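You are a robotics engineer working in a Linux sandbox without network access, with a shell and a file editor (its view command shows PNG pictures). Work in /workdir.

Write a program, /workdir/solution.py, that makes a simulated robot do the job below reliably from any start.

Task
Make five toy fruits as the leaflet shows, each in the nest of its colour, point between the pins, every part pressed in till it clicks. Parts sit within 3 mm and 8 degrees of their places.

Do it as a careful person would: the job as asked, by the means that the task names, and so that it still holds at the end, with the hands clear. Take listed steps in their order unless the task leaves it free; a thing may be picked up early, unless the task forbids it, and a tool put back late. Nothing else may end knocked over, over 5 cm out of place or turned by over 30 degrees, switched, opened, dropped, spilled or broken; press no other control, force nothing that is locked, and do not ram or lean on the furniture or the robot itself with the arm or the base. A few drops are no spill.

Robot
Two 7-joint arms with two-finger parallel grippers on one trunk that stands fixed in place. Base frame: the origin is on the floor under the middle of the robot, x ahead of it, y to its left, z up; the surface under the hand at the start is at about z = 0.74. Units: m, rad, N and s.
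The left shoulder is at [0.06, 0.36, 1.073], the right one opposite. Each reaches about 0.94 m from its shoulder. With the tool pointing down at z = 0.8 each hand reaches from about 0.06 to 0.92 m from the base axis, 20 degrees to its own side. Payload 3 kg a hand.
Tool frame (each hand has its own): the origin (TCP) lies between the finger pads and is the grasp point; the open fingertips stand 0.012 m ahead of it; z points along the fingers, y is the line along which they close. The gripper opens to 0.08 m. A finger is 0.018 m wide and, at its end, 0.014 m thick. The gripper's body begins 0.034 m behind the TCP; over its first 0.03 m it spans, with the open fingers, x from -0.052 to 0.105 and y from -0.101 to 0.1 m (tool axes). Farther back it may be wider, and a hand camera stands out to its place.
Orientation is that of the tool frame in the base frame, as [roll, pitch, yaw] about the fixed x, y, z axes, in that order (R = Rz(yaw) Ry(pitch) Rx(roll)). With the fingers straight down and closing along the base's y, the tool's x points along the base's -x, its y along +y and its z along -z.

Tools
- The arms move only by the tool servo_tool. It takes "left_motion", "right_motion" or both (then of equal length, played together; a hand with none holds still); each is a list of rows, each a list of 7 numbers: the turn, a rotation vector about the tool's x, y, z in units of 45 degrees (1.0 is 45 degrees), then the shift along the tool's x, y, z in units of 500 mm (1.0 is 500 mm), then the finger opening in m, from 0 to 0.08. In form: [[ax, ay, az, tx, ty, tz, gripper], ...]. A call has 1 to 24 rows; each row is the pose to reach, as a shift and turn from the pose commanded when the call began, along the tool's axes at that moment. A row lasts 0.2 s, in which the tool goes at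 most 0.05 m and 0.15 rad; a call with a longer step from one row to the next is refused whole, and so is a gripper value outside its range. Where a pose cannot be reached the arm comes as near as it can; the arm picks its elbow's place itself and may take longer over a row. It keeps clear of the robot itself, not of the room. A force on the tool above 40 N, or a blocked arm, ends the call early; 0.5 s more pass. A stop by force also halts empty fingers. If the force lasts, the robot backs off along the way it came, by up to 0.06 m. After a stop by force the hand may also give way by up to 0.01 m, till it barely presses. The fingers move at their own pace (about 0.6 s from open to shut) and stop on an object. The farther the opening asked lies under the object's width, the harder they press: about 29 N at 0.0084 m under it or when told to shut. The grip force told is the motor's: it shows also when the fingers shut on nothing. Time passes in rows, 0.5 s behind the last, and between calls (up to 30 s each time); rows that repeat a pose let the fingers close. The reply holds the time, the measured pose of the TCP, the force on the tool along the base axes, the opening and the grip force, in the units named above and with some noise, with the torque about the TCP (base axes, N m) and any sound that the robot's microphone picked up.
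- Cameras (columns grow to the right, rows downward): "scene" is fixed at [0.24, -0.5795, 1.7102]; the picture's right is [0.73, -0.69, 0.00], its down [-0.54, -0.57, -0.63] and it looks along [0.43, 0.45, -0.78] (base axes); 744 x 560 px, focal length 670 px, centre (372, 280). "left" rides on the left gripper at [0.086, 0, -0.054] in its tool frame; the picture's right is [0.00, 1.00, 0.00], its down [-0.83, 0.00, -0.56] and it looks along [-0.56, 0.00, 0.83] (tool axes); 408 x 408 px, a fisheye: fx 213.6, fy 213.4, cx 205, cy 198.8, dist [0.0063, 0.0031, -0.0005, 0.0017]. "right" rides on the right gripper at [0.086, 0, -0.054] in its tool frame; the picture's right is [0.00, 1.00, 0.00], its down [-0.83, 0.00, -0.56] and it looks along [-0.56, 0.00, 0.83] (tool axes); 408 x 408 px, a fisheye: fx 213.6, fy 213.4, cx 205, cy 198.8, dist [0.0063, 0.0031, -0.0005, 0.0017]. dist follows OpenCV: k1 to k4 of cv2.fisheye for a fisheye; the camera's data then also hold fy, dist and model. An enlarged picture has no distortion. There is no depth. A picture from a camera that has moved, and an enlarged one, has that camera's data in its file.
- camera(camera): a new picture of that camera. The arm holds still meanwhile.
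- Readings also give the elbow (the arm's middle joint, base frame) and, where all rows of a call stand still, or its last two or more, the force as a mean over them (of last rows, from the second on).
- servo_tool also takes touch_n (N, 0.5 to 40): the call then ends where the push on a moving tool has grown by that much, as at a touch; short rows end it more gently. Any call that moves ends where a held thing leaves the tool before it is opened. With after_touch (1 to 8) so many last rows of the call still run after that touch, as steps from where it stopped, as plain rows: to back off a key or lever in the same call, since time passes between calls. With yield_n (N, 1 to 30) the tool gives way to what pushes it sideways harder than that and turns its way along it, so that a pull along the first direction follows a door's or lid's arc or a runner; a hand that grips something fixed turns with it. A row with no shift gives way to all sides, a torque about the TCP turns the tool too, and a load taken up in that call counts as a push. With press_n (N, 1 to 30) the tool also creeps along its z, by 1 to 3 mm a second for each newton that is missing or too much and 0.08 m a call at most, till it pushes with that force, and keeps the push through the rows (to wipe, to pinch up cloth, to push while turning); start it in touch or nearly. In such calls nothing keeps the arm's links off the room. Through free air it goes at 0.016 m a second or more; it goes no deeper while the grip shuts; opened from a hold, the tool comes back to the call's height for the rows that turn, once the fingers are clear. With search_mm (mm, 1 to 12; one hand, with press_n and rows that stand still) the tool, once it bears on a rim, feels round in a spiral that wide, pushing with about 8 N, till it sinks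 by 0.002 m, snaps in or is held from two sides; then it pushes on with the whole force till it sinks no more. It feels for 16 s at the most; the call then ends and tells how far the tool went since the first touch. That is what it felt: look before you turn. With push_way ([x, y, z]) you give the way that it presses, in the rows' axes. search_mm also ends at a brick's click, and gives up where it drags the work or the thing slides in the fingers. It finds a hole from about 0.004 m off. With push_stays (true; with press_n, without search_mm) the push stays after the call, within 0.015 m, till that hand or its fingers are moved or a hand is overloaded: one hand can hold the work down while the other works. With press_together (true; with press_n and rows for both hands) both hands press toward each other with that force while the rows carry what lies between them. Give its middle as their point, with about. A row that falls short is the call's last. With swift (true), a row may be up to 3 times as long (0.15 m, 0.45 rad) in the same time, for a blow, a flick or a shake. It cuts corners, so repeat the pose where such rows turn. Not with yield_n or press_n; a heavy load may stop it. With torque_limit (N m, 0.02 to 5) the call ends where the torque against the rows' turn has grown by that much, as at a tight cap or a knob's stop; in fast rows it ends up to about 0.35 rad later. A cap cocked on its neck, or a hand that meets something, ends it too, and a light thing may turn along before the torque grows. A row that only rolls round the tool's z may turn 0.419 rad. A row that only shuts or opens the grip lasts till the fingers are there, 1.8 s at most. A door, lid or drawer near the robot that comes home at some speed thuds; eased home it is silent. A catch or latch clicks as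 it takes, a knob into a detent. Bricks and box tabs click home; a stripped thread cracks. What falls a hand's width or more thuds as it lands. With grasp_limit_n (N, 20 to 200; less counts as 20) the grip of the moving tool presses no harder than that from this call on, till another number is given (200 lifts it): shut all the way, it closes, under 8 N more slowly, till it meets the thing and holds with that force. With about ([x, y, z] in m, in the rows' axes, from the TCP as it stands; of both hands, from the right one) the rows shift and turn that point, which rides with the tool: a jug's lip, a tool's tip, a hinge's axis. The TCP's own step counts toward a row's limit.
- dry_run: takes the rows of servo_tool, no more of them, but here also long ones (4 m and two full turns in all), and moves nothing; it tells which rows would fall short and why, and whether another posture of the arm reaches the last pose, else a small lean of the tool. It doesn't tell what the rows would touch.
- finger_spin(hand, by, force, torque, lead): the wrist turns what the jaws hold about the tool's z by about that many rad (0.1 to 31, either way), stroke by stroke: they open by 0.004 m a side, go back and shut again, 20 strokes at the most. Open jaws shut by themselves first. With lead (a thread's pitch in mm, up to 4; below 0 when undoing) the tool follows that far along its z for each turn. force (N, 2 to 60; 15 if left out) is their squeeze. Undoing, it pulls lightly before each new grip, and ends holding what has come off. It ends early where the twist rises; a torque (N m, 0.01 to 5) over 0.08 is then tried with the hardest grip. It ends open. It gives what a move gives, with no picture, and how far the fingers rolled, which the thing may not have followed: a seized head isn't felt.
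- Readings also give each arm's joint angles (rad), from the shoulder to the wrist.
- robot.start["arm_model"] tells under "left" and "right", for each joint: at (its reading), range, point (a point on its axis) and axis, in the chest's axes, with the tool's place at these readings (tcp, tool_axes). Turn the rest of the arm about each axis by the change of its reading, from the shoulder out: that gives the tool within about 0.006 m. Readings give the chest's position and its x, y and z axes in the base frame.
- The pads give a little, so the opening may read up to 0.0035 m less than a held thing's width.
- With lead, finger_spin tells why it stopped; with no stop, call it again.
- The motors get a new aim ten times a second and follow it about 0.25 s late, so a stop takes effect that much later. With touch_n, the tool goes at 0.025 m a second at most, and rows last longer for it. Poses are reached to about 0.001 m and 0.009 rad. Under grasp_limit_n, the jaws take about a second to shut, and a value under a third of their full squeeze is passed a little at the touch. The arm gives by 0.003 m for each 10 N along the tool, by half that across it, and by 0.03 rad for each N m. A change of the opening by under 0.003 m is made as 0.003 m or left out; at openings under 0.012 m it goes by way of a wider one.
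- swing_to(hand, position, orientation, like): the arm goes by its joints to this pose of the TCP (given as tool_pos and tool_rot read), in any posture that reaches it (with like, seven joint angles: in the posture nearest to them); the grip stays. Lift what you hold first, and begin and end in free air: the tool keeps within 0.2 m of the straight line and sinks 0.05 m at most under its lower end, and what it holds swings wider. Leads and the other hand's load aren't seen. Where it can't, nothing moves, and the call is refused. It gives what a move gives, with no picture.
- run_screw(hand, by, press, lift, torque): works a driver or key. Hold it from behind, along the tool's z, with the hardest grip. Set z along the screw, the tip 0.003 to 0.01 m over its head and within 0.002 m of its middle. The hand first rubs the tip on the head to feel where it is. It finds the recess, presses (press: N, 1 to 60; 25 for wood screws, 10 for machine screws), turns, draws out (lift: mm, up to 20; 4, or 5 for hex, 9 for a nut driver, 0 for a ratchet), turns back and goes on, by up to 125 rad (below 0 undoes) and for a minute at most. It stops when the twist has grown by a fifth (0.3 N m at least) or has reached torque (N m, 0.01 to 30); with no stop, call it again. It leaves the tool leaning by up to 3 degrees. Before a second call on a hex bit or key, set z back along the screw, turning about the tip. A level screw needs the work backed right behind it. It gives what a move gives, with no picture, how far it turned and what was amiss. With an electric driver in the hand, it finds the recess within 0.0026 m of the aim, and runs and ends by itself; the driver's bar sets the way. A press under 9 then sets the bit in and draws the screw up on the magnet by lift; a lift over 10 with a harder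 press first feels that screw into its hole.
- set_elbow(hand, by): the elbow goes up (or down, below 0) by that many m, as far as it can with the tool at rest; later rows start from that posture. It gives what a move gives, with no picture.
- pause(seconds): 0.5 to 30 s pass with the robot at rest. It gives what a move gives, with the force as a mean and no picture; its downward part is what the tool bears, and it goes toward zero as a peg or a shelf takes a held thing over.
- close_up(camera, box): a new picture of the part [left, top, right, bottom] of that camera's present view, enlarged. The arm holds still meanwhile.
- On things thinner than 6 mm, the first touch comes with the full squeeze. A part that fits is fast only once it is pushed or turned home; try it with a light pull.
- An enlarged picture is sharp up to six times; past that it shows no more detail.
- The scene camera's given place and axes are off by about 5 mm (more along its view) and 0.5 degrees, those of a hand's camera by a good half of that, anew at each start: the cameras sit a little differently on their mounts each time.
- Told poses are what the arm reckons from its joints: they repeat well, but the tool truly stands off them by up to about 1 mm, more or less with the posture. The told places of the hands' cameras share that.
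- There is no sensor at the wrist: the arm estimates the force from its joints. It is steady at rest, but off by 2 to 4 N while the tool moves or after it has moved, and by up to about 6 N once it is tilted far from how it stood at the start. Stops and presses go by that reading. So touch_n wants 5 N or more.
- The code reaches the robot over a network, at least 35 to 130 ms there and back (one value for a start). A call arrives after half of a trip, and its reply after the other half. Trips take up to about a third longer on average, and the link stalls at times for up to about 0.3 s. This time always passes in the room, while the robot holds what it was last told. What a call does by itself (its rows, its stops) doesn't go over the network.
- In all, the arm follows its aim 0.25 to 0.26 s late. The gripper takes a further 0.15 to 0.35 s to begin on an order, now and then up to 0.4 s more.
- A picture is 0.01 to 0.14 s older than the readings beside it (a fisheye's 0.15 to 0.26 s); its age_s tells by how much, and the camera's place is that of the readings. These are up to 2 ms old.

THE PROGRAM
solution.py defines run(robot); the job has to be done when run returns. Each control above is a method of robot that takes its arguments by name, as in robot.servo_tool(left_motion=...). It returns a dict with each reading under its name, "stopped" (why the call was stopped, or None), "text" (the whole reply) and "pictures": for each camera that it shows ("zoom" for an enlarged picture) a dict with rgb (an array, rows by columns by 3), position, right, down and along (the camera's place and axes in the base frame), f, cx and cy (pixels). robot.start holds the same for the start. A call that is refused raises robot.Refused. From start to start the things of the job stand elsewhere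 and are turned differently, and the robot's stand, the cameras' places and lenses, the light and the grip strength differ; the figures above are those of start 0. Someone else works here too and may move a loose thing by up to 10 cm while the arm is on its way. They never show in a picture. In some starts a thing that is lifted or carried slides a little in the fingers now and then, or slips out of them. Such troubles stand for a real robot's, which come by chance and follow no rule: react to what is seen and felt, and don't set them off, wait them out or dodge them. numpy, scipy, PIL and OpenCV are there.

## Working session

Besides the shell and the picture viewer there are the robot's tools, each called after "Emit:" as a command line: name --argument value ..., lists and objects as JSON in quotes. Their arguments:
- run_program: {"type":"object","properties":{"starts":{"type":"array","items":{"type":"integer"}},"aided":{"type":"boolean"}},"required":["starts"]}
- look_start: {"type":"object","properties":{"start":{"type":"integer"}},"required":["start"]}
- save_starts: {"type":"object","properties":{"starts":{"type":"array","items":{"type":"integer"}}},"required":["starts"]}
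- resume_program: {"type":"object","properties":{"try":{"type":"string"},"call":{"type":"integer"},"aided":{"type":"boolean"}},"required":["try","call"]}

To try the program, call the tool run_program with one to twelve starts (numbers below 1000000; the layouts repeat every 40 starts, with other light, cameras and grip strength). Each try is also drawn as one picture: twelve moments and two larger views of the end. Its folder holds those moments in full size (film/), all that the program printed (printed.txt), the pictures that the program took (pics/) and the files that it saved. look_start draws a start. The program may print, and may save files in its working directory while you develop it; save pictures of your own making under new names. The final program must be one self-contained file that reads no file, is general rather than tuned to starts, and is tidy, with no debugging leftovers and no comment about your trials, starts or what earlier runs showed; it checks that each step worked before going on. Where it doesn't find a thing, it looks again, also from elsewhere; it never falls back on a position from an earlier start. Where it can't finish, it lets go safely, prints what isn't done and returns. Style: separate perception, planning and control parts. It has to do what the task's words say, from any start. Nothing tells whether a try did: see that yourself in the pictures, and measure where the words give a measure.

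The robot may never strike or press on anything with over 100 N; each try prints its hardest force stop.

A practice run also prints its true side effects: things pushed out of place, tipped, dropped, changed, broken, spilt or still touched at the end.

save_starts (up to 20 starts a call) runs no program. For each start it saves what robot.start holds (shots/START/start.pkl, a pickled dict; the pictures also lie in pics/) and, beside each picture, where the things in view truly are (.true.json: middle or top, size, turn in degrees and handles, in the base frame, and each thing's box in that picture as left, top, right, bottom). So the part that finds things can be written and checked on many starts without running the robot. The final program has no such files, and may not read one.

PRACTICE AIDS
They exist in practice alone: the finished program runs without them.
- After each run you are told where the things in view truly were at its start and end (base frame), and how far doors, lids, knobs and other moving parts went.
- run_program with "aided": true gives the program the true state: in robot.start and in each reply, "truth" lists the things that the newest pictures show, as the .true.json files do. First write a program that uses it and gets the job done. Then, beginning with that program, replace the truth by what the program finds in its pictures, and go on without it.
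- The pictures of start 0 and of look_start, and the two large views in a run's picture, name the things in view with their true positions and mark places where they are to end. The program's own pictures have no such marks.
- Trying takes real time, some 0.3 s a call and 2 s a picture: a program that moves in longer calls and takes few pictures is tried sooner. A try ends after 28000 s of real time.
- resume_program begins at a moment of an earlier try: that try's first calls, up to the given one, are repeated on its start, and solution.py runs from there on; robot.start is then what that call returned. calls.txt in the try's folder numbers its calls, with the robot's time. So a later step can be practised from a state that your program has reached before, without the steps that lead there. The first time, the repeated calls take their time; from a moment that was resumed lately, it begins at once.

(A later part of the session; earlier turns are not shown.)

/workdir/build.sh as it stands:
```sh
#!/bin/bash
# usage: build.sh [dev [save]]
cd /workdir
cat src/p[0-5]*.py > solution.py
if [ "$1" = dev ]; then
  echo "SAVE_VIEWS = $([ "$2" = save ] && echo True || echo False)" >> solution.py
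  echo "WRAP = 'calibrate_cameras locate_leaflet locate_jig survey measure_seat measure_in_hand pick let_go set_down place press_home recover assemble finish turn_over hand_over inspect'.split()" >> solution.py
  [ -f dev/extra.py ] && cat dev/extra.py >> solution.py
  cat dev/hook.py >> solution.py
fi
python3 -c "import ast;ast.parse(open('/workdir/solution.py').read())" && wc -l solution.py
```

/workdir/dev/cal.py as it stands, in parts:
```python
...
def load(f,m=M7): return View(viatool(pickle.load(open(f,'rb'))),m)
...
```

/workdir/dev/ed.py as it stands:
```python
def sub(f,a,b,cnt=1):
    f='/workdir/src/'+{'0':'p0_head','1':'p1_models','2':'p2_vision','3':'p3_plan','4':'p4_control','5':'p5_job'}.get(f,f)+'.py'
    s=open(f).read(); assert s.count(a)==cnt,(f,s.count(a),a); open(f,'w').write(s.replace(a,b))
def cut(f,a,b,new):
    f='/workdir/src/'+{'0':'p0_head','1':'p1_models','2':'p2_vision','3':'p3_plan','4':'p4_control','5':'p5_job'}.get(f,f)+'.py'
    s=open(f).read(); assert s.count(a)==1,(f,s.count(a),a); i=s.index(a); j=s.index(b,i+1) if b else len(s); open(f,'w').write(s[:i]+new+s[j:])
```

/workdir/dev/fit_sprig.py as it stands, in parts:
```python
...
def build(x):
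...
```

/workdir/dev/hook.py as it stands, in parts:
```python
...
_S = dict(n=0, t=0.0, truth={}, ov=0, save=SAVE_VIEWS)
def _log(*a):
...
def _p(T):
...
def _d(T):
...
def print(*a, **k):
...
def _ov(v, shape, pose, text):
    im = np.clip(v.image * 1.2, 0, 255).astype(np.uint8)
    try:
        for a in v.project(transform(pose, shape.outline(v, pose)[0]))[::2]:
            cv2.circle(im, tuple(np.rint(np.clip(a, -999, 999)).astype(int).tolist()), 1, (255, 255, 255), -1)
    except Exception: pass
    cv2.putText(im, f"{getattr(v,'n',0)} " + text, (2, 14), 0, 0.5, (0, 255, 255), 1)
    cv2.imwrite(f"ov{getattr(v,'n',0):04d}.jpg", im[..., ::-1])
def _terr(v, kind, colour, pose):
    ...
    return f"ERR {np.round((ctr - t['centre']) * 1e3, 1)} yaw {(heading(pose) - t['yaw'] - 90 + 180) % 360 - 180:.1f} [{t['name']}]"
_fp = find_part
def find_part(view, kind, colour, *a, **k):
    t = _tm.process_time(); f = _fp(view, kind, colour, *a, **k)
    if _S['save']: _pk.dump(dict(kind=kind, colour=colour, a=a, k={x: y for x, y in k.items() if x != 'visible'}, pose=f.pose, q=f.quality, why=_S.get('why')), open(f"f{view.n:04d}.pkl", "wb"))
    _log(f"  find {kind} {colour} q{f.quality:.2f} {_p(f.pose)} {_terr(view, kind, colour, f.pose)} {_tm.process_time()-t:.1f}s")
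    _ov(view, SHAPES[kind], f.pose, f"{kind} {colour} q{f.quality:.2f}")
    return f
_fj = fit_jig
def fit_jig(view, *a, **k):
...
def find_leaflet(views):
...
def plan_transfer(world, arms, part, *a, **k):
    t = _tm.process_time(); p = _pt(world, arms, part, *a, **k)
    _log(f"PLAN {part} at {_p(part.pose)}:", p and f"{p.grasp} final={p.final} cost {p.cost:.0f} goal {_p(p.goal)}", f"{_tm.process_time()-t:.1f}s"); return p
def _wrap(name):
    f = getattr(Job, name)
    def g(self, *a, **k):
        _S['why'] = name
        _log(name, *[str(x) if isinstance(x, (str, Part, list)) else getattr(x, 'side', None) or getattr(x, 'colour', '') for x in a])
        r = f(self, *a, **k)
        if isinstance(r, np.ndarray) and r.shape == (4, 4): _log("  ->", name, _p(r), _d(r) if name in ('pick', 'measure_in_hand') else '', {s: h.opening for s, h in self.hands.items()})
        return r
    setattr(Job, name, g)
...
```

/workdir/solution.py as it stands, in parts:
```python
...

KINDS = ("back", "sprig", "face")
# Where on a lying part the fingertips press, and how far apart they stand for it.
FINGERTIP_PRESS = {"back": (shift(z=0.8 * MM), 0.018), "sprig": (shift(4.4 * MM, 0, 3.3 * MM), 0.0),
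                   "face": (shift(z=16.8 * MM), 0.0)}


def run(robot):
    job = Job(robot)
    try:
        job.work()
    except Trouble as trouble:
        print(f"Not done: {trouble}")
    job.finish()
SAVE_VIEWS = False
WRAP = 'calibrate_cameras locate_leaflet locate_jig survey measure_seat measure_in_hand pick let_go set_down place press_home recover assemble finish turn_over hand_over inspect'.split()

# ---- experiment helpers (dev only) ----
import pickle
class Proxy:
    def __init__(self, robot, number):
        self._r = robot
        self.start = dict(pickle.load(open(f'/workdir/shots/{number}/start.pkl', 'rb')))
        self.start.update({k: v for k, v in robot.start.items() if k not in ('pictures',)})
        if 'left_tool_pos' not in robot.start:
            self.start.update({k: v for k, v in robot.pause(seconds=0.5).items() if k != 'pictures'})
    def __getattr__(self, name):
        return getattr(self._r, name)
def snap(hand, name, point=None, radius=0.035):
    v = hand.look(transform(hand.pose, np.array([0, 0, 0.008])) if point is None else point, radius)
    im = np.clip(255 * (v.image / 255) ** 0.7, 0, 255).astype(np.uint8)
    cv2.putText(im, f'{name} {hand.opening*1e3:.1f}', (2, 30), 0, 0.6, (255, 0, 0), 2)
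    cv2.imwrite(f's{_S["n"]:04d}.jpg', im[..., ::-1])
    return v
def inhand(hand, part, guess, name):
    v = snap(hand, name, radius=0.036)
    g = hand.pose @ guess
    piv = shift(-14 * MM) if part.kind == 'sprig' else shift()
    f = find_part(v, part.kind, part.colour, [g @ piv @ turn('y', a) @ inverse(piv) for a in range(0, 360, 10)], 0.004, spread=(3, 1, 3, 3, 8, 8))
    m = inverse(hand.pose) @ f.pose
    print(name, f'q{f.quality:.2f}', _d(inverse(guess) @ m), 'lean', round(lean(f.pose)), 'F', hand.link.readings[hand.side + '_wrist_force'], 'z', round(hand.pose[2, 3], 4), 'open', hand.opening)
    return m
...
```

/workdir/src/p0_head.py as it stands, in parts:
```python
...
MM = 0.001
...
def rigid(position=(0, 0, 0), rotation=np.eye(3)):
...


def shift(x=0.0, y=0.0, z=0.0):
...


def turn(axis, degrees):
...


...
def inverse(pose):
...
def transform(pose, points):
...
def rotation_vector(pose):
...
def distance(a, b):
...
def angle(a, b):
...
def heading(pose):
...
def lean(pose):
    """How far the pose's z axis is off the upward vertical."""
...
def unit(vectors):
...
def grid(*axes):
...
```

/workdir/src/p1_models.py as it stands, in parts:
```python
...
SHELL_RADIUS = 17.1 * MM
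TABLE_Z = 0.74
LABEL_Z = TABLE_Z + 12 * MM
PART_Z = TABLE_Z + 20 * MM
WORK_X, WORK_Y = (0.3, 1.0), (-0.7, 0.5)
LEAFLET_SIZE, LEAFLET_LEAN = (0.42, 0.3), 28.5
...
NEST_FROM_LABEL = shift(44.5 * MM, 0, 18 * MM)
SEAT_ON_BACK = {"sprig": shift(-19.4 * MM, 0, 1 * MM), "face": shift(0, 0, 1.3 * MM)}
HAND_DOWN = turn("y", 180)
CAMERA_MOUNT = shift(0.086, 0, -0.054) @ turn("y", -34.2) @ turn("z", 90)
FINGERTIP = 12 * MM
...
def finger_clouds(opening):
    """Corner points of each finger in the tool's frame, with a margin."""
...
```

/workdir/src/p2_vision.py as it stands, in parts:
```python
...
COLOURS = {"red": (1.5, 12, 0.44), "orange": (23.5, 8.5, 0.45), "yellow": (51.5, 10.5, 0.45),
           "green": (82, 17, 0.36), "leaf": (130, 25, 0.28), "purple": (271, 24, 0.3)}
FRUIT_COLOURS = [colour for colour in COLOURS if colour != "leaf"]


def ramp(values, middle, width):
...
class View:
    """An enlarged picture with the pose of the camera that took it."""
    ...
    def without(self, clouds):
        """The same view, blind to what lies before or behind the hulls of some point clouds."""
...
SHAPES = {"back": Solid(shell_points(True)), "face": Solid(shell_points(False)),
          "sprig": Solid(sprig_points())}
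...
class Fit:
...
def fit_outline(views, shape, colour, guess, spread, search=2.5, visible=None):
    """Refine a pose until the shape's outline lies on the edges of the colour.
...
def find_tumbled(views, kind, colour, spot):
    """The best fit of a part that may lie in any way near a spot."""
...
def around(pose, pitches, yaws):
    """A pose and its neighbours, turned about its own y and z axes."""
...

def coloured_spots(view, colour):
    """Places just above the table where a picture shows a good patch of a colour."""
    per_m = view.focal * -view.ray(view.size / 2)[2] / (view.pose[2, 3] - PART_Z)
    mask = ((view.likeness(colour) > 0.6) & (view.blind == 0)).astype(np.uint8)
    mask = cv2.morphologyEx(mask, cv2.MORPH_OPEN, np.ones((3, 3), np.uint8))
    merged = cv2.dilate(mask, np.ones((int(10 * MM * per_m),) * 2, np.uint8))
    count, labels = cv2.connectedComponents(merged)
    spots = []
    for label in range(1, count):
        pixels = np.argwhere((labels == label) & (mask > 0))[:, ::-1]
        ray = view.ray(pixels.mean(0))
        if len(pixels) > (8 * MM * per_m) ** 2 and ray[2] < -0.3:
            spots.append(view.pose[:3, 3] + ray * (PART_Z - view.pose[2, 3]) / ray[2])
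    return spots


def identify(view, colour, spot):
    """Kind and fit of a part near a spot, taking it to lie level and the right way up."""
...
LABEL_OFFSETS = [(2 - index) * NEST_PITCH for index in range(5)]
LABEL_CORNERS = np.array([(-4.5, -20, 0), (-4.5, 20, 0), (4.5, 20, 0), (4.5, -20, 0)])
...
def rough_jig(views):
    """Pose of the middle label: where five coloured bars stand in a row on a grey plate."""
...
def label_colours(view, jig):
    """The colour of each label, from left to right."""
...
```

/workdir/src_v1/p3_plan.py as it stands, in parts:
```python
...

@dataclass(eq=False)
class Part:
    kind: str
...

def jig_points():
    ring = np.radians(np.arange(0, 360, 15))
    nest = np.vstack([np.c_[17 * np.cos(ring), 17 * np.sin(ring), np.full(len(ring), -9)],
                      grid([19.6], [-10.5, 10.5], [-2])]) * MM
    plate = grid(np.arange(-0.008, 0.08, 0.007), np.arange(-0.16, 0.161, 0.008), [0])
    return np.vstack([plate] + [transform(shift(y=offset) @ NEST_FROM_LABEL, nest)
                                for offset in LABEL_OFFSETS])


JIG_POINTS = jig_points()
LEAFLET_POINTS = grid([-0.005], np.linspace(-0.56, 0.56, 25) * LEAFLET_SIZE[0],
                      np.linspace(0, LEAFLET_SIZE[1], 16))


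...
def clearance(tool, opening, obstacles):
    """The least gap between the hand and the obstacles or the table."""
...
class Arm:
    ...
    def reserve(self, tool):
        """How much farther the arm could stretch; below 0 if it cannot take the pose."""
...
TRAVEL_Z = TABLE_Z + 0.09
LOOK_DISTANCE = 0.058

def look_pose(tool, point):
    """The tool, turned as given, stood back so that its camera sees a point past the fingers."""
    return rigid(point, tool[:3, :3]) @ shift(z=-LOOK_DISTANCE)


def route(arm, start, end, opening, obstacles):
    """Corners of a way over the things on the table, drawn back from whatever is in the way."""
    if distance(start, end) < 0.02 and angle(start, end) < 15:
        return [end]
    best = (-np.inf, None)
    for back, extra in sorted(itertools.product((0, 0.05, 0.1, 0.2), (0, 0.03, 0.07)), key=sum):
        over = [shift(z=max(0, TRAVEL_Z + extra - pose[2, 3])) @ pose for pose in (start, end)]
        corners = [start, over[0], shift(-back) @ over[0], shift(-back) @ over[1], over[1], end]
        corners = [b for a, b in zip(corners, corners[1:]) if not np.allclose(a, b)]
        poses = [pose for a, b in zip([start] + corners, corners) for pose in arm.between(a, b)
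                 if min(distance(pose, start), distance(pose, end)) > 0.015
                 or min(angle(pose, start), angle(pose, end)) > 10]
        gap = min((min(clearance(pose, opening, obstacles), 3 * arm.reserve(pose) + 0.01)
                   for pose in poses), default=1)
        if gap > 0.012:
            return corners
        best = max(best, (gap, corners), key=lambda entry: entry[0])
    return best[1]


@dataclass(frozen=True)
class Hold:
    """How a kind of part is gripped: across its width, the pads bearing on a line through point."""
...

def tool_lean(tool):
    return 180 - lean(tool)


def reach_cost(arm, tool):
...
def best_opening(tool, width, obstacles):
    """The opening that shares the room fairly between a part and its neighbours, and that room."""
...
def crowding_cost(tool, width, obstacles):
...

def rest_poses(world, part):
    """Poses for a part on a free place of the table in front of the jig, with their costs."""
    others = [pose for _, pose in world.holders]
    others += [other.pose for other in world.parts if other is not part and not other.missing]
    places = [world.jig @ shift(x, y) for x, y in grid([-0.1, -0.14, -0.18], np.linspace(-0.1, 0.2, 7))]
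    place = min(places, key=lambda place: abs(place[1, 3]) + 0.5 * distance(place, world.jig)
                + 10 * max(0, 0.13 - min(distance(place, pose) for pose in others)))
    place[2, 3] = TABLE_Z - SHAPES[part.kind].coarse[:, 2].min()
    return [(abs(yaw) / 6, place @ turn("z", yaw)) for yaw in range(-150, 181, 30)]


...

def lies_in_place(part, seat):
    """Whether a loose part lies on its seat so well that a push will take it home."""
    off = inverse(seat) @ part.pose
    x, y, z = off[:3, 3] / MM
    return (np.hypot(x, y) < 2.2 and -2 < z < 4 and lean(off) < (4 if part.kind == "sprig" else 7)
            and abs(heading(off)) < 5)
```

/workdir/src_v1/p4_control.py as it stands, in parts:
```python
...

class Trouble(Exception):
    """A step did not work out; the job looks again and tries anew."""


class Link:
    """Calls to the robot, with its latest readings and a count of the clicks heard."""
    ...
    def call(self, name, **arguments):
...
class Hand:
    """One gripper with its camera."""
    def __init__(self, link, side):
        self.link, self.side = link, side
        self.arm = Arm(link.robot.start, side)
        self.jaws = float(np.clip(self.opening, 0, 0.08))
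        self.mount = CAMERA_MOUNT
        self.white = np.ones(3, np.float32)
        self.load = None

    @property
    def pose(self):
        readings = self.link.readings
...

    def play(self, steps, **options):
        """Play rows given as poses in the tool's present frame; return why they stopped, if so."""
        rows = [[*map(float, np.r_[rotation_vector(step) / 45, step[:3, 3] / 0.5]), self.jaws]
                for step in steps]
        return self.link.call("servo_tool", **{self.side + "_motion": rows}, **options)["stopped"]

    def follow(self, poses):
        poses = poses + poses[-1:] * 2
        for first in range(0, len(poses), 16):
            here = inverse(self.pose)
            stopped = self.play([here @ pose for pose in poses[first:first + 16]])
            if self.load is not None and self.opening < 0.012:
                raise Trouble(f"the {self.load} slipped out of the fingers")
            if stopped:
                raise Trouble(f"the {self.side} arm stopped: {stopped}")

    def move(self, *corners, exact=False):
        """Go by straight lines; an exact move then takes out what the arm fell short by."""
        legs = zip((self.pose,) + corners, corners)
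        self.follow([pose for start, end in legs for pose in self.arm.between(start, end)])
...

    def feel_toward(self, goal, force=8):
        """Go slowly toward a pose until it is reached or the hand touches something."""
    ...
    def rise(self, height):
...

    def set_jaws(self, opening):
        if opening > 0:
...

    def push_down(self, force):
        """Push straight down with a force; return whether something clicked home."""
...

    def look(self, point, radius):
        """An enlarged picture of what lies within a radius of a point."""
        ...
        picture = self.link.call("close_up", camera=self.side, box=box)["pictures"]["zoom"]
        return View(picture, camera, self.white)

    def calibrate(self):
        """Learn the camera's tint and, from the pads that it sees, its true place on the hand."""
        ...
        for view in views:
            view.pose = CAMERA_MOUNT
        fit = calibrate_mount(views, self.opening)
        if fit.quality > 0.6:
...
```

```bash
cd /workdir/dev && python3 - <<'E'
exec(open('ed.py').read())
cut('3','@dataclass(eq=False)\nclass Part:','def jig_points():','''KINDS = ("back", "sprig", "face")


@dataclass(eq=False)
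class Part:
    kind: str
    colour: str
    pose: np.ndarray = None         # where it was last seen or left
    missing: bool = True            # has to be looked for
    stray: bool = False             # has to be looked at from several sides
    pressed: bool = False           # pressed in vain since it was last laid down
    seated: bool = False

    def __str__(self):
        return "sprig" if self.kind == "sprig" else f"{self.colour} {self.kind} shell"

    def cloud(self):
        return transform(self.pose, SHAPES[self.kind].sparse)


@dataclass(eq=False)
class Nest:
    colour: str
    offset: float
    parts: dict                     # those that have clicked home, by kind


class World:
    """What is known of the table and the things on it."""

    def __init__(self):
        self.jig = None
        self.leaflet = None
        self.nests = []
        self.holders = []           # kinds and poses of the parts as they were laid out
        self.parts = [Part(kind, colour) for colour in FRUIT_COLOURS for kind in ("back", "face")]
        self.parts += [Part("sprig", "leaf") for _ in FRUIT_COLOURS]

    def loose(self, colour):
        return [part for part in self.parts if part.colour == colour and not part.seated]

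    def placed(self, without=()):
        """The parts whose places are known."""
        return [part for part in self.parts if not part.missing and part not in without]

    def label(self, nest):
        return self.jig @ shift(y=nest.offset)

    def seat(self, kind, nest):
        if kind == "back":
            return self.label(nest) @ NEST_FROM_LABEL
        return nest.parts["back"].pose @ SEAT_ON_BACK[kind]

    def floor(self, point):
        """Height of the table or of the jig's plate under a point."""
        x, y, _ = transform(inverse(self.jig), point)
        return LABEL_Z if -0.02 < x < 0.09 and abs(y) < 0.17 else TABLE_Z

    def lookalikes(self, colour, parts, margin):
        """Point clouds of what could be mistaken for a part of a colour: labels, prints, given parts."""
        clouds = [transform(self.label(nest), LABEL_CORNERS * MM)
                  for nest in self.nests if nest.colour == colour]
        clouds += [part.cloud() for part in parts if part.colour == colour]
        clouds = [cloud + margin * unit(cloud - cloud.mean(0)) for cloud in clouds]
        if self.leaflet is not None:
            prints = LEAFLET_POINTS[LEAFLET_POINTS[:, 2] > 0.03]
            clouds.append(transform(self.leaflet @ turn("y", LEAFLET_LEAN), prints))
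        return clouds

    def assign(self, colour, sightings):
        """Match what was seen of a colour with its loose parts; those that have moved are strays."""
        parts = self.loose(colour)
        costs = np.array([[0.08 * (part.kind != kind) - 0.01 * fit.quality
                           + (0.1 if part.pose is None else min(distance(part.pose, fit.pose), 0.1))
                           for kind, fit in sightings] for part in parts])
        matches = dict(zip(*linear_sum_assignment(costs.reshape(len(parts), len(sightings)))))
        for index, part in enumerate(parts):
            if index not in matches:
                part.missing = True
                continue
            kind, fit = sightings[matches[index]]
            pose = fit.pose if part.kind == kind else fit.pose @ turn("x", 180)
            if part.missing or distance(part.pose, pose) > 8 * MM or angle(part.pose, pose) > 20:
                part.stray = part.pose is not None or part.kind != kind or fit.quality < GOOD_FIT
                part.pose, part.missing = pose, False

    def obstacles(self, without=()):
        """A point cloud of everything that the hand should not touch, the table apart."""
        clouds = [part.cloud() for part in self.placed(without)]
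        clouds += [transform(pose, HOLDER_POINTS[kind]) for kind, pose in self.holders]
        if self.jig is not None:
            clouds.append(transform(self.jig, JIG_POINTS))
        if self.leaflet is not None:
            clouds.append(transform(self.leaflet @ turn("y", LEAFLET_LEAN), LEAFLET_POINTS))
        return np.vstack(clouds + [np.zeros((1, 3))])


''')
sub('3','''JIG_POINTS = jig_points()
''','''JIG_POINTS = jig_points()
HOLDER_POINTS = {"back": np.zeros((0, 3)), "face": grid([0], [0], [0, 0.006, 0.012]),
                 "sprig": grid([-0.01, 0, 0.01], [-0.01, 0, 0.01], [-0.0035])}
''')
cut('3','def look_pose(','def route(','''def look_pose(tool, point):
    """The tool, turned as given, stood back so that its camera sees a point past the fingers."""
    return rigid(point, tool[:3, :3]) @ shift(z=-LOOK_DISTANCE)


def plan_looks(arm, point, obstacles):
    """Up to three poses that show a point from different sides, and how good a set they are."""
    bearing = arm.bearing(rigid(point))
    options = []
    for yaw, tilt in grid(np.arange(-140, 141, 20), [0, 15, 30, 45]):
        tool = turn("z", bearing) @ turn("y", -tilt) @ turn("z", yaw) @ HAND_DOWN
        tool = look_pose(tool, point) @ shift(z=-0.015)
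        sight = unit((tool @ CAMERA_MOUNT)[:3, 3] - point)
        if sight[2] > 0.5 and arm.reserve(tool) > 5 * MM and clearance(tool, 0.08, obstacles) > 0.012:
            options.append((tool, sight, 0.002 * (tilt + 0.5 * abs(yaw))))
    best = (-np.inf, [])
    for chosen in itertools.combinations(options, min(3, len(options))):
        tools, sights, costs = zip(*chosen) if chosen else ((), (), ())
        apart = min((np.linalg.norm(a - b) for a, b in itertools.combinations(sights, 2)), default=-1)
        if min(apart, 0.7) - sum(costs) > best[0]:
            best = (min(apart, 0.7) - sum(costs), sorted(tools, key=arm.yaw))
    return best


''')
cut('3','@dataclass(frozen=True)\nclass Hold:','def tool_lean(','''@dataclass(frozen=True, eq=False)
class Hold:
    """A way to grip a part: across its width, the pads bearing on a line through a point."""
    point: np.ndarray
    depth: float                    # where that line lies along the fingers, from the TCP
    width: float
    azimuths: tuple                 # turns about the part's z at which the pads still fit


SHELL_AZIMUTHS = (0, -12, 12, -22, 22, -42, 42)
DEEP_HOLD = Hold(shift(), 6.5 * MM, 2 * SHELL_RADIUS, SHELL_AZIMUTHS)
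TIP_HOLD = Hold(shift(z=MM), 10 * MM, 2 * SHELL_RADIUS, SHELL_AZIMUTHS)
LEAF_HOLD = Hold(shift(-10 * MM, 0, 0.5 * MM), 4.3 * MM, 39.7 * MM, (0,))
STALK_HOLD = Hold(shift(13 * MM), 4.3 * MM, 20 * MM, (0,))
SEATING_HOLDS = {"back": DEEP_HOLD, "face": TIP_HOLD, "sprig": LEAF_HOLD}
OTHER_HOLDS = {"back": DEEP_HOLD, "face": DEEP_HOLD, "sprig": STALK_HOLD}
# The giver's hold and azimuth, and the taker's, whose fingers pass each other in a handover.
HANDOVERS = {(DEEP_HOLD, 42): (DEEP_HOLD, -42), (DEEP_HOLD, -42): (DEEP_HOLD, 42),
             (LEAF_HOLD, 0): (STALK_HOLD, 0)}


@dataclass(frozen=True)
class Grasp:
    side: str
    hold: Hold
    azimuth: float
    pitch: float
    flipped: bool

    def tool(self, pose, floor=0.0):
        """The tool's pose on a part that lies at pose, with the fingertips clear of the floor."""
        tool = (pose @ turn("z", self.azimuth) @ self.hold.point @ turn("y", self.pitch)
                @ turn("z", 180 * self.flipped) @ HAND_DOWN @ shift(z=-self.hold.depth))
        tips = transform(tool, grid([-0.007, 0.007], [-0.03, 0.03], [FINGERTIP]))
        shallowest = FINGERTIP - 0.5 * MM - self.hold.depth
        return tool @ shift(z=-np.clip(floor + 0.7 * MM - tips[:, 2].min(), 0, shallowest))

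    def resemblance(self, other):
        if self.hold is not other.hold or abs(self.azimuth - other.azimuth) > 15:
            return 0
        posture = (self.side, self.flipped) == (other.side, other.flipped)
        return 1 + (posture and abs(self.pitch - other.pitch) < 8)


@dataclass
class Transfer:
    grasp: Grasp
    target: str                     # "seat", "table" or "other hand"
    goal: np.ndarray                # of the part
    cost: float


''')
cut('3','def rest_poses(','def lies_in_place(','''def free_place(world, part):
    """A place on the bare table in front of the jig."""
    others = [pose for _, pose in world.holders] + [other.pose for other in world.placed([part])]
    places = [world.jig @ shift(x, y) for x, y in grid([-0.1, -0.14, -0.18], np.linspace(-0.1, 0.2, 7))]
    return min(places, key=lambda place: abs(place[1, 3]) + 0.5 * distance(place, world.jig)
               + 10 * max(0, 0.13 - min((distance(place, pose) for pose in others), default=1)))


def rest_poses(world, part):
    """Poses in which a part can lie on the bare table, either way up, with their costs."""
    place = free_place(world, part)
    rests = []
    for yaw, roll in grid(np.arange(-150, 181, 30), [0, 180]):
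        pose = place @ turn("z", yaw) @ turn("x", roll)
        pose[2, 3] += TABLE_Z - transform(pose, SHAPES[part.kind].coarse)[:, 2].min()
        rests.append((abs(yaw) / 6 + roll, pose))
    return rests


def laying_cost(arm, tool):
    return reach_cost(arm, tool) + 0.2 * tool_lean(tool) if tool_lean(tool) < 55 else np.inf


def plan_rest(world, arm, part, grip):
    """The pose in which a held part is best laid on the table."""
    options = [(cost + laying_cost(arm, pose @ inverse(grip)), pose) for cost, pose in rest_poses(world, part)
               if clearance(pose @ inverse(grip), 0.05, np.zeros((1, 3))) > -5 * MM]
    upright_hand = rigid(free_place(world, part)[:3, 3], (HAND_DOWN @ grip)[:3, :3])
    return min(options + [(1000, upright_hand)], key=lambda entry: entry[0])[1]


def plan_handover(world, arms, part, grasp):
    """The other hand's grasp on a part that is held from below, and the pose in which they meet."""
    side = next(side for side in arms if side != grasp.side)
    hold, azimuth = HANDOVERS[grasp.hold, grasp.azimuth]
    place = shift(free_place(world, part)[0, 3], 0, TABLE_Z + 0.15)
    facing = turn("x", -90 * np.sign(arms[side].shoulder[1]))
    options = []
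    for roll, flipped in itertools.product(range(0, 360, 10), (False, True)):
        taker, meeting = Grasp(side, hold, azimuth, 0, flipped), place @ facing @ turn("z", roll)
        cameras = [each.tool(meeting)[:3, 0] @ unit(np.array([-1, 0, 1])) for each in (grasp, taker)]
        options.append((min(cameras), taker, meeting))
    return max(options, key=lambda entry: entry[0])[1:]


def grasps(arms, part):
    """Every grasp that comes at a part from above."""
    holds = [SEATING_HOLDS[part.kind]]
    if OTHER_HOLDS[part.kind] not in holds and (part.kind == "sprig" or lean(part.pose) > 30):
        holds.append(OTHER_HOLDS[part.kind])
    for hold in holds:
        for azimuth, pitch in itertools.product(hold.azimuths, range(-180, 180, 5)):
            if lean(part.pose @ turn("z", azimuth) @ turn("y", pitch)) < 53:
                for side, flipped in itertools.product(arms, (False, True)):
                    yield Grasp(side, hold, azimuth, pitch, flipped)


def plan_transfer(world, arms, part, nest, active, failed):
    """The cheapest next move for a part: to its seat, to the table for a new grip, or to the other
    hand, which turns it over."""
    floor = world.floor(part.pose[:3, 3])
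    seat = world.seat(part.kind, nest)
    rests = rest_poses(world, part)
    rested = distance(part.pose, rests[0][1]) < 0.04
    options = []
    for grasp in grasps(arms, part):
        arm = arms[grasp.side]
        pick = grasp.tool(part.pose, floor)
        cost = (reach_cost(arm, pick) + 0.4 * tool_lean(pick) + 0.3 * abs(grasp.azimuth)
                + 60 * abs(pick[2, 1]) + 4 * (grasp.side != active) + 30 * (grasp.hold is STALK_HOLD)
                + 25 * sum(map(grasp.resemblance, failed)))
        if cost == np.inf:
            continue
        from_part = inverse(part.pose) @ pick
        if grasp.hold is SEATING_HOLDS[part.kind] and abs(grasp.azimuth) < 25 and abs(grasp.pitch) <= 40:
            tool = seat @ from_part
            seating = reach_cost(arm, tool) + 0.8 * tool_lean(tool) + 12 * grasp.flipped
            options.append((Transfer(grasp, "seat", seat, cost + seating), pick))
        if abs(grasp.pitch) >= 160 and (grasp.hold, grasp.azimuth) in HANDOVERS:
            options.append((Transfer(grasp, "other hand", None, cost + 120), pick))
        for rest_cost, pose in rests:
            if pose[2, :3] @ from_part[:3, 2] < -0.55:
                idle = rested and abs(lean(pose) - lean(part.pose)) < 20
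                resting = rest_cost + laying_cost(arm, pose @ from_part) + (200 if idle else 45)
                options.append((Transfer(grasp, "table", pose, cost + resting), pick))

    beneath = list(nest.parts.values())
    at_pick = world.obstacles([part] + (beneath if lies_near(part, seat) else []))
    at_goal = world.obstacles([part] + beneath)
    best, least, crowding = None, np.inf, {}
    for option, pick in sorted(options, key=lambda entry: entry[0].cost):
        if option.cost >= least:
            break
        width = option.grasp.hold.width
        if option.grasp not in crowding:
            crowding[option.grasp] = crowding_cost(pick, width, at_pick)
        option.cost += crowding[option.grasp]
        if option.cost < least and option.goal is not None:
            option.cost += crowding_cost(option.goal @ inverse(part.pose) @ pick, width, at_goal)
        if option.cost < least:
            best, least = option, option.cost
    return best


def lies_near(part, seat):
    return distance(part.pose, seat) < 6 * MM and angle(part.pose, seat) < 20


''')
sub('3','''    return (np.hypot(x, y) < 2.2 and -2 < z < 4 and lean(off) < (4 if part.kind == "sprig" else 7)
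            and abs(heading(off)) < 5)
''','''    return np.hypot(x, y) < 2.2 and -2.5 < z < 4 and lean(off) < 7 and abs(heading(off)) < 5
''')
sub('2','''FRUIT_COLOURS = [colour for colour in COLOURS if colour != "leaf"]
''','''FRUIT_COLOURS = [colour for colour in COLOURS if colour != "leaf"]
FAIR_FIT, GOOD_FIT = 0.62, 0.78
''')

# control
sub('4','''        self.load = None

    @property
    def pose''','''        self.load = None                # the part that it holds
        self.grip = None                # that part's pose in the tool's frame

    @property
    def pose''')
cut('4','    def play(','    def move(','''    def play(self, steps, **options):
        """Play rows given as poses in the tool's present frame; return why they stopped, if so."""
        rows = [[*map(float, np.r_[rotation_vector(step) / 45, step[:3, 3] / 0.5]), self.jaws]
                for step in steps]
        stopped = self.link.call("servo_tool", **{self.side + "_motion": rows}, **options)["stopped"]
        if self.load is not None and self.opening < EMPTY_GRIP:
            raise Trouble(f"the {self.load} slipped out of the fingers")
        return stopped

    def follow(self, poses):
        poses = poses + poses[-1:] * 2
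        for first in range(0, len(poses), 16):
            here = inverse(self.pose)
            stopped = self.play([here @ pose for pose in poses[first:first + 16]])
            if stopped:
                raise Trouble(f"the {self.side} arm {stopped}")

''')
sub('4','''class Trouble(Exception):''','''EMPTY_GRIP = 8 * MM


class Trouble(Exception):''')
cut('4','    def set_jaws(','    def push_down(','''    def back_off(self, length):
        self.move(self.pose @ shift(z=-length))

    def set_jaws(self, opening):
        if opening != self.jaws:
            self.jaws = float(min(opening, 0.08))
            self.play([np.eye(4)] * 3)

    def take(self, part, pose):
        """Shut the fingers on a part that lies at pose."""
        grip = inverse(self.pose) @ pose
        self.set_jaws(0.0)
        if self.opening < EMPTY_GRIP:
            raise Trouble(f"the fingers missed the {part}")
        self.load, self.grip = part, grip

    def release(self):
        self.load = None
        self.set_jaws(self.opening + 7 * MM)

''')
sub('4','''        return View(picture, camera, self.white)
''','''        fingers = [transform(self.pose, cloud) for cloud in finger_clouds(self.opening)]
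        return View(picture, camera, self.white).without(fingers)
''')
sub('4','''            view.pose = CAMERA_MOUNT
''','''            view.pose, view.blind = CAMERA_MOUNT, 0 * view.blind
''')
E
cat > /workdir/src/p5_job.py <<'E'


ATTEMPTS = 16
# Places from which the table is searched, group by group.
VANTAGES = [[(0.58, -0.3, 1.0), (0.58, 0.15, 1.0)]]
VANTAGES += [[(x, y, 0.94)] for x in (0.68, 0.48) for y in (-0.1, -0.42, 0.25)]
# Where on a lying part the fingertips press, and how far apart they stand for it.
FINGERTIP_PRESS = {"back": (shift(z=0.8 * MM), 0.018), "sprig": (shift(4.4 * MM, 0, 3.3 * MM), 0.0),
                   "face": (shift(z=16.8 * MM), 0.0)}


class Job:
    def __init__(self, robot):
        self.link = Link(robot)
        self.hands = {side: Hand(self.link, side) for side in ("left", "right")}
        self.arms = {side: hand.arm for side, hand in self.hands.items()}
        self.world = World()
        self.active = None

    # Moving about

    def travel(self, hand, goal):
        obstacles = self.world.obstacles([each.load for each in self.hands.values()])
        hand.move(*route(hand.arm, hand.pose, goal, hand.opening, obstacles))

    def park(self, hand):
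        home = shift(0.42, 1.25 * hand.arm.shoulder[1], 1.0) @ HAND_DOWN
        if distance(hand.pose, home) > 0.03:
            self.travel(hand, home)

    def take_hand(self, side):
        """Give one hand the table, with the other out of its way."""
        for hand in self.hands.values():
            if hand.side != side:
                self.park(hand)
        self.active = side
        return self.hands[side]

    def nearest_hand(self, tool):
        """The hand that takes a pose with ease, the one at work if it can."""
        return self.take_hand(max(self.arms, key=lambda side: min(self.arms[side].reserve(tool), 0.02)
                                  + 0.01 * (side == self.active)))

    # Finding things

    def scan(self, place):
        """Pictures of the table round a place, from above it."""
        hand = self.take_hand("left" if place[1] > 0 else "right")
        hand.set_jaws(0.08)
        self.travel(hand, shift(*place) @ HAND_DOWN)
        camera = (hand.pose @ hand.mount)[:3, 3]
        tiles = camera + grid([0.12, 0.75], [-0.58, 0, 0.58], [-1]) * (camera[2] - PART_Z)
        return hand, [hand.look(tile, 0.45 * np.linalg.norm(tile - camera)) for tile in tiles]

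    def calibrate_cameras(self):
        for hand in self.hands.values():
            hand.set_jaws(0.08)
            self.park(hand)
        for side, hand in self.hands.items():
            for x in (0.42, 0.34, 0.5):
                self.travel(hand, shift(x, 0.7 * hand.arm.shoulder[1], 0.92) @ HAND_DOWN)
                if hand.calibrate():
                    break
            else:
                raise Trouble(f"the {side} camera does not show the finger pads")

    def locate_leaflet(self):
        hand = self.take_hand("right")
        target = np.array([0.92, -0.1, TABLE_Z + 0.08])
        views = []
        for y in (0.02, -0.26):
            yaw = np.degrees(np.arctan2(target[1] - y, 0.42))
            self.travel(hand, shift(0.52, y, 1.02) @ turn("z", yaw) @ turn("y", -28) @ HAND_DOWN)
            views.append(hand.look(target, 0.4))
        fit = find_leaflet(views)
        if fit.quality > 0.15:
            self.world.leaflet = fit.pose

    def locate_jig(self):
        for place in itertools.chain(*VANTAGES):
            guess = rough_jig(self.scan(place)[1])
            above = shift(*np.clip(guess[:2, 3], -0.45, 0.68), 0.95) @ HAND_DOWN
            hand = self.nearest_hand(above)
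            self.travel(hand, above)
            view = hand.look(guess[:3, 3], 0.19)
            fit = fit_jig(view, guess, 6)
            colours = label_colours(view, fit.pose)
            if fit.quality > FAIR_FIT and len(set(colours)) == len(colours):
                self.world.jig = fit.pose
                self.world.nests = [Nest(*pair, {}) for pair in zip(colours, LABEL_OFFSETS)]
                return
        raise Trouble("the jig was not found")

    def glimpse(self, place, sightings, patches):
        """Scan from a place; add the parts that lie level to sightings, other colour to patches."""
        world = self.world
        hand, views = self.scan(place)
        for colour, seen in sightings.items():
            seated = [part for part in world.parts if part.seated]
            hidden = world.lookalikes(colour, seated, 4 * MM)
            tried = []
            for spot in (spot for view in views for spot in coloured_spots(view.without(hidden), colour)):
                known = tried + [fit.pose[:3, 3] for _, fit in seen]
                if not on_table(spot) or any(np.linalg.norm(spot - other) < 0.022 for other in known):
                    continue
                tried.append(spot)
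                kind, fit = identify(hand.look(spot, 0.045).without(hidden), colour, spot)
                if fit.quality < GOOD_FIT or not on_table(fit.pose[:3, 3]):
                    patches[colour].append((fit.quality, spot))
                elif all(distance(fit.pose, other.pose) > 0.012 for _, other in seen):
                    seen.append((kind, fit))

    def survey(self, needed):
        """Find the loose parts anew, from more and more places until the needed ones are there."""
        world = self.world
        sightings = {colour: [] for colour in COLOURS if world.loose(colour)}
        inspected = []
        for places in VANTAGES:
            patches = {colour: [] for colour in sightings}
            for place in places:
                self.glimpse(place, sightings, patches)
            for colour, seen in sightings.items():
                world.assign(colour, seen)
            for part in needed:
                for _, spot in sorted(patches[part.colour], key=lambda entry: -entry[0])[:3]:
                    known = inspected + [(other.colour, other.pose[:3, 3]) for other in world.placed()]
                    if part.missing and not any(colour == part.colour and np.linalg.norm(spot - place) < 0.02
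                                                for colour, place in known):
                        inspected.append((part.colour, spot))
                        self.inspect(part, spot)
                        if not part.missing:
                            sightings[part.colour].append((part.kind, Fit(part.pose, 1.0)))
            if not any(part.missing for part in needed):
                return

    def look_at(self, hand, part, point, radius):
        """A picture for measuring a part, blind to other things of its colour."""
        hidden = self.world.lookalikes(part.colour, self.world.placed([part]), 1.5 * MM)
        return hand.look(point, radius).without(hidden)

    def inspect(self, part, spot):
        """Measure a part that may lie in any way near a spot, looking from several sides."""
        obstacles = self.world.obstacles()
        looks = {side: plan_looks(arm, spot, obstacles) for side, arm in self.arms.items()}
        hand = self.take_hand(max(looks, key=lambda side: looks[side][0] + 0.1 * (side == self.active)))
        hand.set_jaws(0.08)
        views = []
        for tool in looks[hand.side][1]:
            self.travel(hand, tool)
            views.append(self.look_at(hand, part, spot, 0.05))
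        fit = find_tumbled(views, part.kind, part.colour, spot) if views else Fit(None, 0.0)
        part.missing, part.stray = fit.quality < FAIR_FIT, False
        if not part.missing:
            part.pose = fit.pose

    def confirm(self, hand, part):
        """Measure a loose part anew from close by; it is a stray unless it lies much as expected."""
        view = self.look_at(hand, part, part.pose[:3, 3], 0.038)
        fit = find_part([view], part.kind, part.colour, around(part.pose, [0], [-20, 20]), 0.02,
                        spread=(4, 4, 4, 2, 2, 10))
        agrees = distance(fit.pose, part.pose) < 3 * MM and angle(fit.pose, part.pose) < 6
        part.stray = fit.quality < (FAIR_FIT if agrees else GOOD_FIT)
        if not part.stray:
            part.pose = fit.pose
        return not part.stray

    def measure_seat(self, hand, kind, nest, tool):
        """Measure a seat from close by with the hand that is to use it, turned as it will be."""
        world = self.world
        if kind == "back":
            label = world.label(nest)[:3, 3]
            self.travel(hand, look_pose(tool, label + [0, 0, 0.01]))
            fit = fit_jig(hand.look(label, 0.07), world.jig, 2)
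            if fit.quality > 0.45:
                world.jig = fit.pose
        else:
            back = nest.parts["back"]
            self.travel(hand, look_pose(tool, back.pose[:3, 3]))
            fit = fit_outline([hand.look(back.pose[:3, 3], 0.032)], SHAPES["back"], back.colour, back.pose,
                              np.array([2, 2, 0.5, 0.3, 0.3, 3]), visible=lambda points: points[:, 2] > -4 * MM)
            if fit.quality > 0.5:
                back.pose = fit.pose
        return world.seat(kind, nest)

    def check_grip(self, hand):
        """Measure how the held part sits in the fingers; a small slide is allowed for."""
        part, guess = hand.load, hand.pose @ hand.grip
        fit = find_part([self.look_at(hand, part, guess[:3, 3], 0.03)], part.kind, part.colour,
                        around(guess, [-12, 0, 12], [-12, 0, 12]), 0.006, spread=(1, 0.5, 1, 5, 8, 8))
        slide = max(distance(fit.pose, guess) / (2 * MM), angle(fit.pose, guess) / 4)
        if slide > 3 or fit.quality < (FAIR_FIT if slide < 1 else GOOD_FIT):
            raise Trouble(f"the {part} has shifted in the fingers")
        hand.grip = inverse(hand.pose) @ fit.pose

    # Handling parts

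    def pick(self, hand, part, grasp):
        """Grip and lift a part; return False if it lies too differently for the planned grasp."""
        world = self.world
        planned = part.pose
        hand.set_jaws(0.06)
        self.travel(hand, look_pose(grasp.tool(planned), planned[:3, 3]))
        if not self.confirm(hand, part) or distance(part.pose, planned) > 0.01 or angle(part.pose, planned) > 12:
            return False
        for other in world.placed([part]):
            if not other.seated and distance(other.pose, part.pose) < 0.075:
                self.confirm(hand, other)
        tool = grasp.tool(part.pose, world.floor(part.pose[:3, 3]) - 2 * MM)
        hand.set_jaws(best_opening(tool, grasp.hold.width, world.obstacles([part]))[0])
        hand.move(tool @ shift(z=-0.028), exact=True)
        if hand.feel_toward(tool):
            depth = (inverse(hand.pose) @ grasp.tool(part.pose))[2, 3] + grasp.hold.depth
            if depth > FINGERTIP + 0.5 * MM:
                raise Trouble(f"the fingers met something beside the {part}")
        else:
            hand.move(tool, exact=True)
        hand.take(part, part.pose)
        part.pressed = False
        hand.rise(0.035)
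        return True

    def let_go(self, hand, pose):
        """Open the fingers on a part that is to stay at pose, and stand back."""
        part = hand.load
        hand.release()
        part.pose = pose
        hand.move(look_pose(hand.pose, pose[:3, 3]))
        if not part.seated:
            hand.set_jaws(0.06)
            self.confirm(hand, part)

    def set_down(self, hand, goal=None):
        """Lay the held part on the table, by touch."""
        if goal is None:
            goal = plan_rest(self.world, hand.arm, hand.load, hand.grip)
        tool = goal @ inverse(hand.grip)
        self.travel(hand, shift(z=0.03) @ tool)
        hand.feel_toward(shift(z=-3 * MM) @ tool, force=6)
        self.let_go(hand, goal)

    def hand_over(self, giver, grasp):
        """Pass a part that is held from below to the other hand, which lays it down turned over."""
        part = giver.load
        taking, meeting = plan_handover(self.world, self.arms, part, grasp)
        taker = self.hands[taking.side]
        taker.set_jaws(taking.hold.width + 0.012)
        self.travel(giver, meeting @ inverse(giver.grip))
        self.travel(taker, taking.tool(meeting) @ shift(z=-0.08))
        self.check_grip(giver)
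        pose = giver.pose @ giver.grip
        taker.move(taking.tool(pose) @ shift(z=-0.028), exact=True)
        if taker.feel_toward(taking.tool(pose)):
            raise Trouble(f"the hands touched while passing the {part}")
        taker.take(part, pose)
        giver.release()
        giver.back_off(0.08)
        self.set_down(self.take_hand(taker.side))

    def place(self, hand, nest):
        """Bring the held part onto its seat; shells are pressed while they are still held."""
        part = hand.load
        seat = self.measure_seat(hand, part.kind, nest, self.world.seat(part.kind, nest) @ inverse(hand.grip))
        self.check_grip(hand)
        tool = seat @ inverse(hand.grip)
        hand.move(shift(z=0.03) @ tool)
        hand.move(shift(z=6 * MM) @ tool, exact=True)
        if part.kind == "sprig":
            hand.move(shift(z=1.5 * MM) @ tool, exact=True)
        else:
            part.seated = any(hand.push_down(force) for force in (14, 21))
        self.let_go(hand, seat)

    def press_home(self, part, seat):
        """Press a part that lies on its seat with the fingertips."""
        touch, opening = FINGERTIP_PRESS[part.kind]
        tool = rigid((part.pose @ touch)[:3, 3], seat[:3, :3]) @ HAND_DOWN @ shift(z=-FINGERTIP)
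        hand = self.nearest_hand(tool)
        hand.set_jaws(opening)
        self.travel(hand, shift(z=0.03) @ tool)
        hand.move(shift(z=4 * MM) @ tool, exact=True)
        part.pressed = True
        part.seated = any(hand.push_down(force) for force in (16, 23, 30))
        part.pose, part.stray = seat, not part.seated
        hand.rise(0.035)

    def transfer(self, part, nest, failed):
        """Take a part one move nearer to its seat; grasps that don't work are added to failed."""
        plan = plan_transfer(self.world, self.arms, part, nest, self.active, failed)
        if plan is None:
            part.stray = True
            raise Trouble(f"neither hand can take the {part}")
        hand = self.take_hand(plan.grasp.side)
        failed.append(plan.grasp)
        if not self.pick(hand, part, plan.grasp):
            failed.pop()
            return
        failed.clear()
        if plan.target == "seat":
            self.place(hand, nest)
        elif plan.target == "table":
            self.set_down(hand, plan.goal)
        else:
            self.hand_over(hand, plan.grasp)

    def clear_hands(self):
        """After trouble: draw the hands back, and lay down or give up what they hold."""
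        for hand in sorted(self.hands.values(), key=lambda hand: hand.load is not None):
            part = hand.load
            if part is not None and hand.opening >= EMPTY_GRIP:
                self.set_down(self.take_hand(hand.side))
                continue
            if part is not None:
                part.pose, part.missing, hand.load = hand.pose @ hand.grip, True, None
            if hand.pose[2, 3] < TRAVEL_Z - 0.02 or tool_lean(hand.pose) > 60:
                hand.back_off(0.04)

    def recover(self):
        for _ in range(3):
            try:
                return self.clear_hands()
            except Trouble as trouble:
                print(f"While recovering: {trouble}")
        for hand in self.hands.values():
            if hand.load is not None:
                hand.load.missing = True
                hand.release()

    # The job

    def next_part(self, kind, nest):
        """The part for a seat, looked for if need be."""
        parts = [part for part in self.world.loose("leaf" if kind == "sprig" else nest.colour)
                 if part.kind == kind]
        for _ in range(3):
            for part in parts:
                if part.stray and not part.missing:
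                    self.inspect(part, part.pose[:3, 3])
            if any(part.missing for part in parts):
                self.survey(parts)
            if not any(part.stray and not part.missing for part in parts):
                break
        if any(part.missing for part in parts):
            return None
        # Sprigs go from left to right, but one that has left its rest goes first.
        return max(parts, key=lambda part: part.pose[1, 3] + all(
            distance(part.pose, pose) > 0.015 for _, pose in self.world.holders))

    def assemble(self, kind, nest):
        """Get one part clicked home, trying in other ways where a step fails."""
        failed = []
        for _ in range(ATTEMPTS):
            part = None
            try:
                part = self.next_part(kind, nest)
                if part is None:
                    print(f"The {kind} of the {nest.colour} fruit was not found.")
                    return
                seat = self.world.seat(kind, nest)
                if lies_in_place(part, seat) and not part.pressed:
                    self.press_home(part, seat)
                else:
                    self.transfer(part, nest, failed)
            except Trouble as trouble:
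                print(f"{nest.colour} fruit: {trouble}")
                self.recover()
            if part is not None and part.seated:
                nest.parts[kind] = part
                return

    def work(self):
        world = self.world
        self.calibrate_cameras()
        self.locate_leaflet()
        self.locate_jig()
        self.survey(world.parts)
        world.holders = [(part.kind, part.pose) for part in world.placed()]
        for batch in (world.nests[:1], world.nests[1:]):
            for step, kind in enumerate(KINDS):
                for nest in batch:
                    if len(nest.parts) == step:
                        self.assemble(kind, nest)

    def finish(self):
        undone = [f"{nest.colour} {kind}" for nest in self.world.nests for kind in KINDS
                  if kind not in nest.parts]
        if self.world.nests:
            print("Not done: " + ", ".join(undone) if undone else "All five fruits are made.")
        for hand in self.hands.values():
            self.park(hand)


def run(robot):
    job = Job(robot)
    for stage in (job.work, job.finish):
        try:
            stage()
        except Trouble as trouble:
            print(f"Not done: {trouble}")
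            job.recover()
E
python3 - <<'E'
exec(open('/workdir/dev/ed.py').read())
sub('2','''def coloured_spots(''','''def on_table(point):
    return (WORK_X[0] < point[0] < WORK_X[1] and WORK_Y[0] < point[1] < WORK_Y[1]
            and TABLE_Z - 0.01 < point[2] < TABLE_Z + 0.06)


def coloured_spots(''')
s=open('/workdir/dev/hook.py').read()
a=s.index('_fp = find_part'); b=s.index('_fj = fit_jig')
s=s[:a]+'''_fp = find_part
def find_part(views, kind, colour, *a, **k):
    t = _tm.process_time(); f = _fp(views, kind, colour, *a, **k); view = views[-1]
    if _S['save']: _pk.dump(dict(kind=kind, colour=colour, a=a, k=k, pose=f.pose, q=f.quality, why=_S.get('why'), views=[v.n for v in views], blind=[np.packbits(v.blind) for v in views]), open(f"f{view.n:04d}.pkl", "wb"))
    _log(f"  find{len(views)} {kind} {colour} q{f.quality:.2f} {_p(f.pose)} {_terr(view, kind, colour, f.pose)} {_tm.process_time()-t:.1f}s")
    for v in views: _ov(v, SHAPES[kind], f.pose, f"{kind} {colour} q{f.quality:.2f}")
    return f
'''+s[b:]
s=s.replace('''f"{p.grasp} final={p.final} cost {p.cost:.0f} goal {_p(p.goal)}"''','''f"{p.grasp.side} {[k for k, v in globals().items() if v is p.grasp.hold][0]} az{p.grasp.azimuth} p{p.grasp.pitch} {'F' * p.grasp.flipped} -> {p.target} cost {p.cost:.0f}"''')
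s=s.replace('''    im = np.clip(v.image * 1.2, 0, 255).astype(np.uint8)
''','''    im = np.clip(v.image * 1.2, 0, 255).astype(np.uint8); im[::4, ::4][v.blind[::4, ::4] > 0] = (0, 0, 255)
''')
s=s.replace('''        r = f(self, *a, **k)
''','''        g0 = getattr(a[0], 'grip', None) if a else None
        r = f(self, *a, **k)
        if name == 'check_grip': _log('  slide', _d(inverse(g0) @ a[0].grip), a[0].opening)
        if name == 'pick' and r: _log('  grip', _d(a[0].grip), a[0].opening)
''')
s=s.replace('''def _wrap(name):''','''_wrap_done = 1
def _wrap(name):''')
open('/workdir/dev/hook.py','w').write(s)
s=open('/workdir/build.sh').read()
import re
s=re.sub(r"WRAP = '.*?'","WRAP = 'calibrate_cameras locate_leaflet locate_jig survey glimpse inspect confirm check_grip pick let_go set_down place press_home recover assemble finish hand_over unstick'",s)
open('/workdir/build.sh','w').write(s)
E
cat > /workdir/dev/lg.py <<'E'
import sys,re
f=f'/workdir/runs/{sys.argv[1]}/log.txt'; a,b=(int(sys.argv[2]),int(sys.argv[3])) if len(sys.argv)>3 else (0,10**9)
for l in open(f):
    m=re.match(r'\[\s*(\d+)\s+([\d.]+)\] (.*)',l)
    if not m: print(l.rstrip()); continue
    n=int(m[1]); t=m[3]
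    if not a<=n<=b: continue
    if re.match(r'(confirm|check_grip|place|let_go|  jig|recover|pick)',t): continue
    if 'touch_n' in t and 'STOPPED' not in t: continue
    t=re.sub(r" \{'left.*\}",'',t); t=re.sub(r' \d+\.\ds$','',t); t=re.sub(r'\[[a-z ]+\]$','',t); t=t.replace('call servo_tool ','')
    t=re.sub(r'STOPPED stopped in row \d+ \(\w+ hand\): the force on the tool changed.*?got','TOUCH',t)
    print(n,t[:200])
E
cd /workdir && ./build.sh dev save
```

```text
1630 solution.py
```

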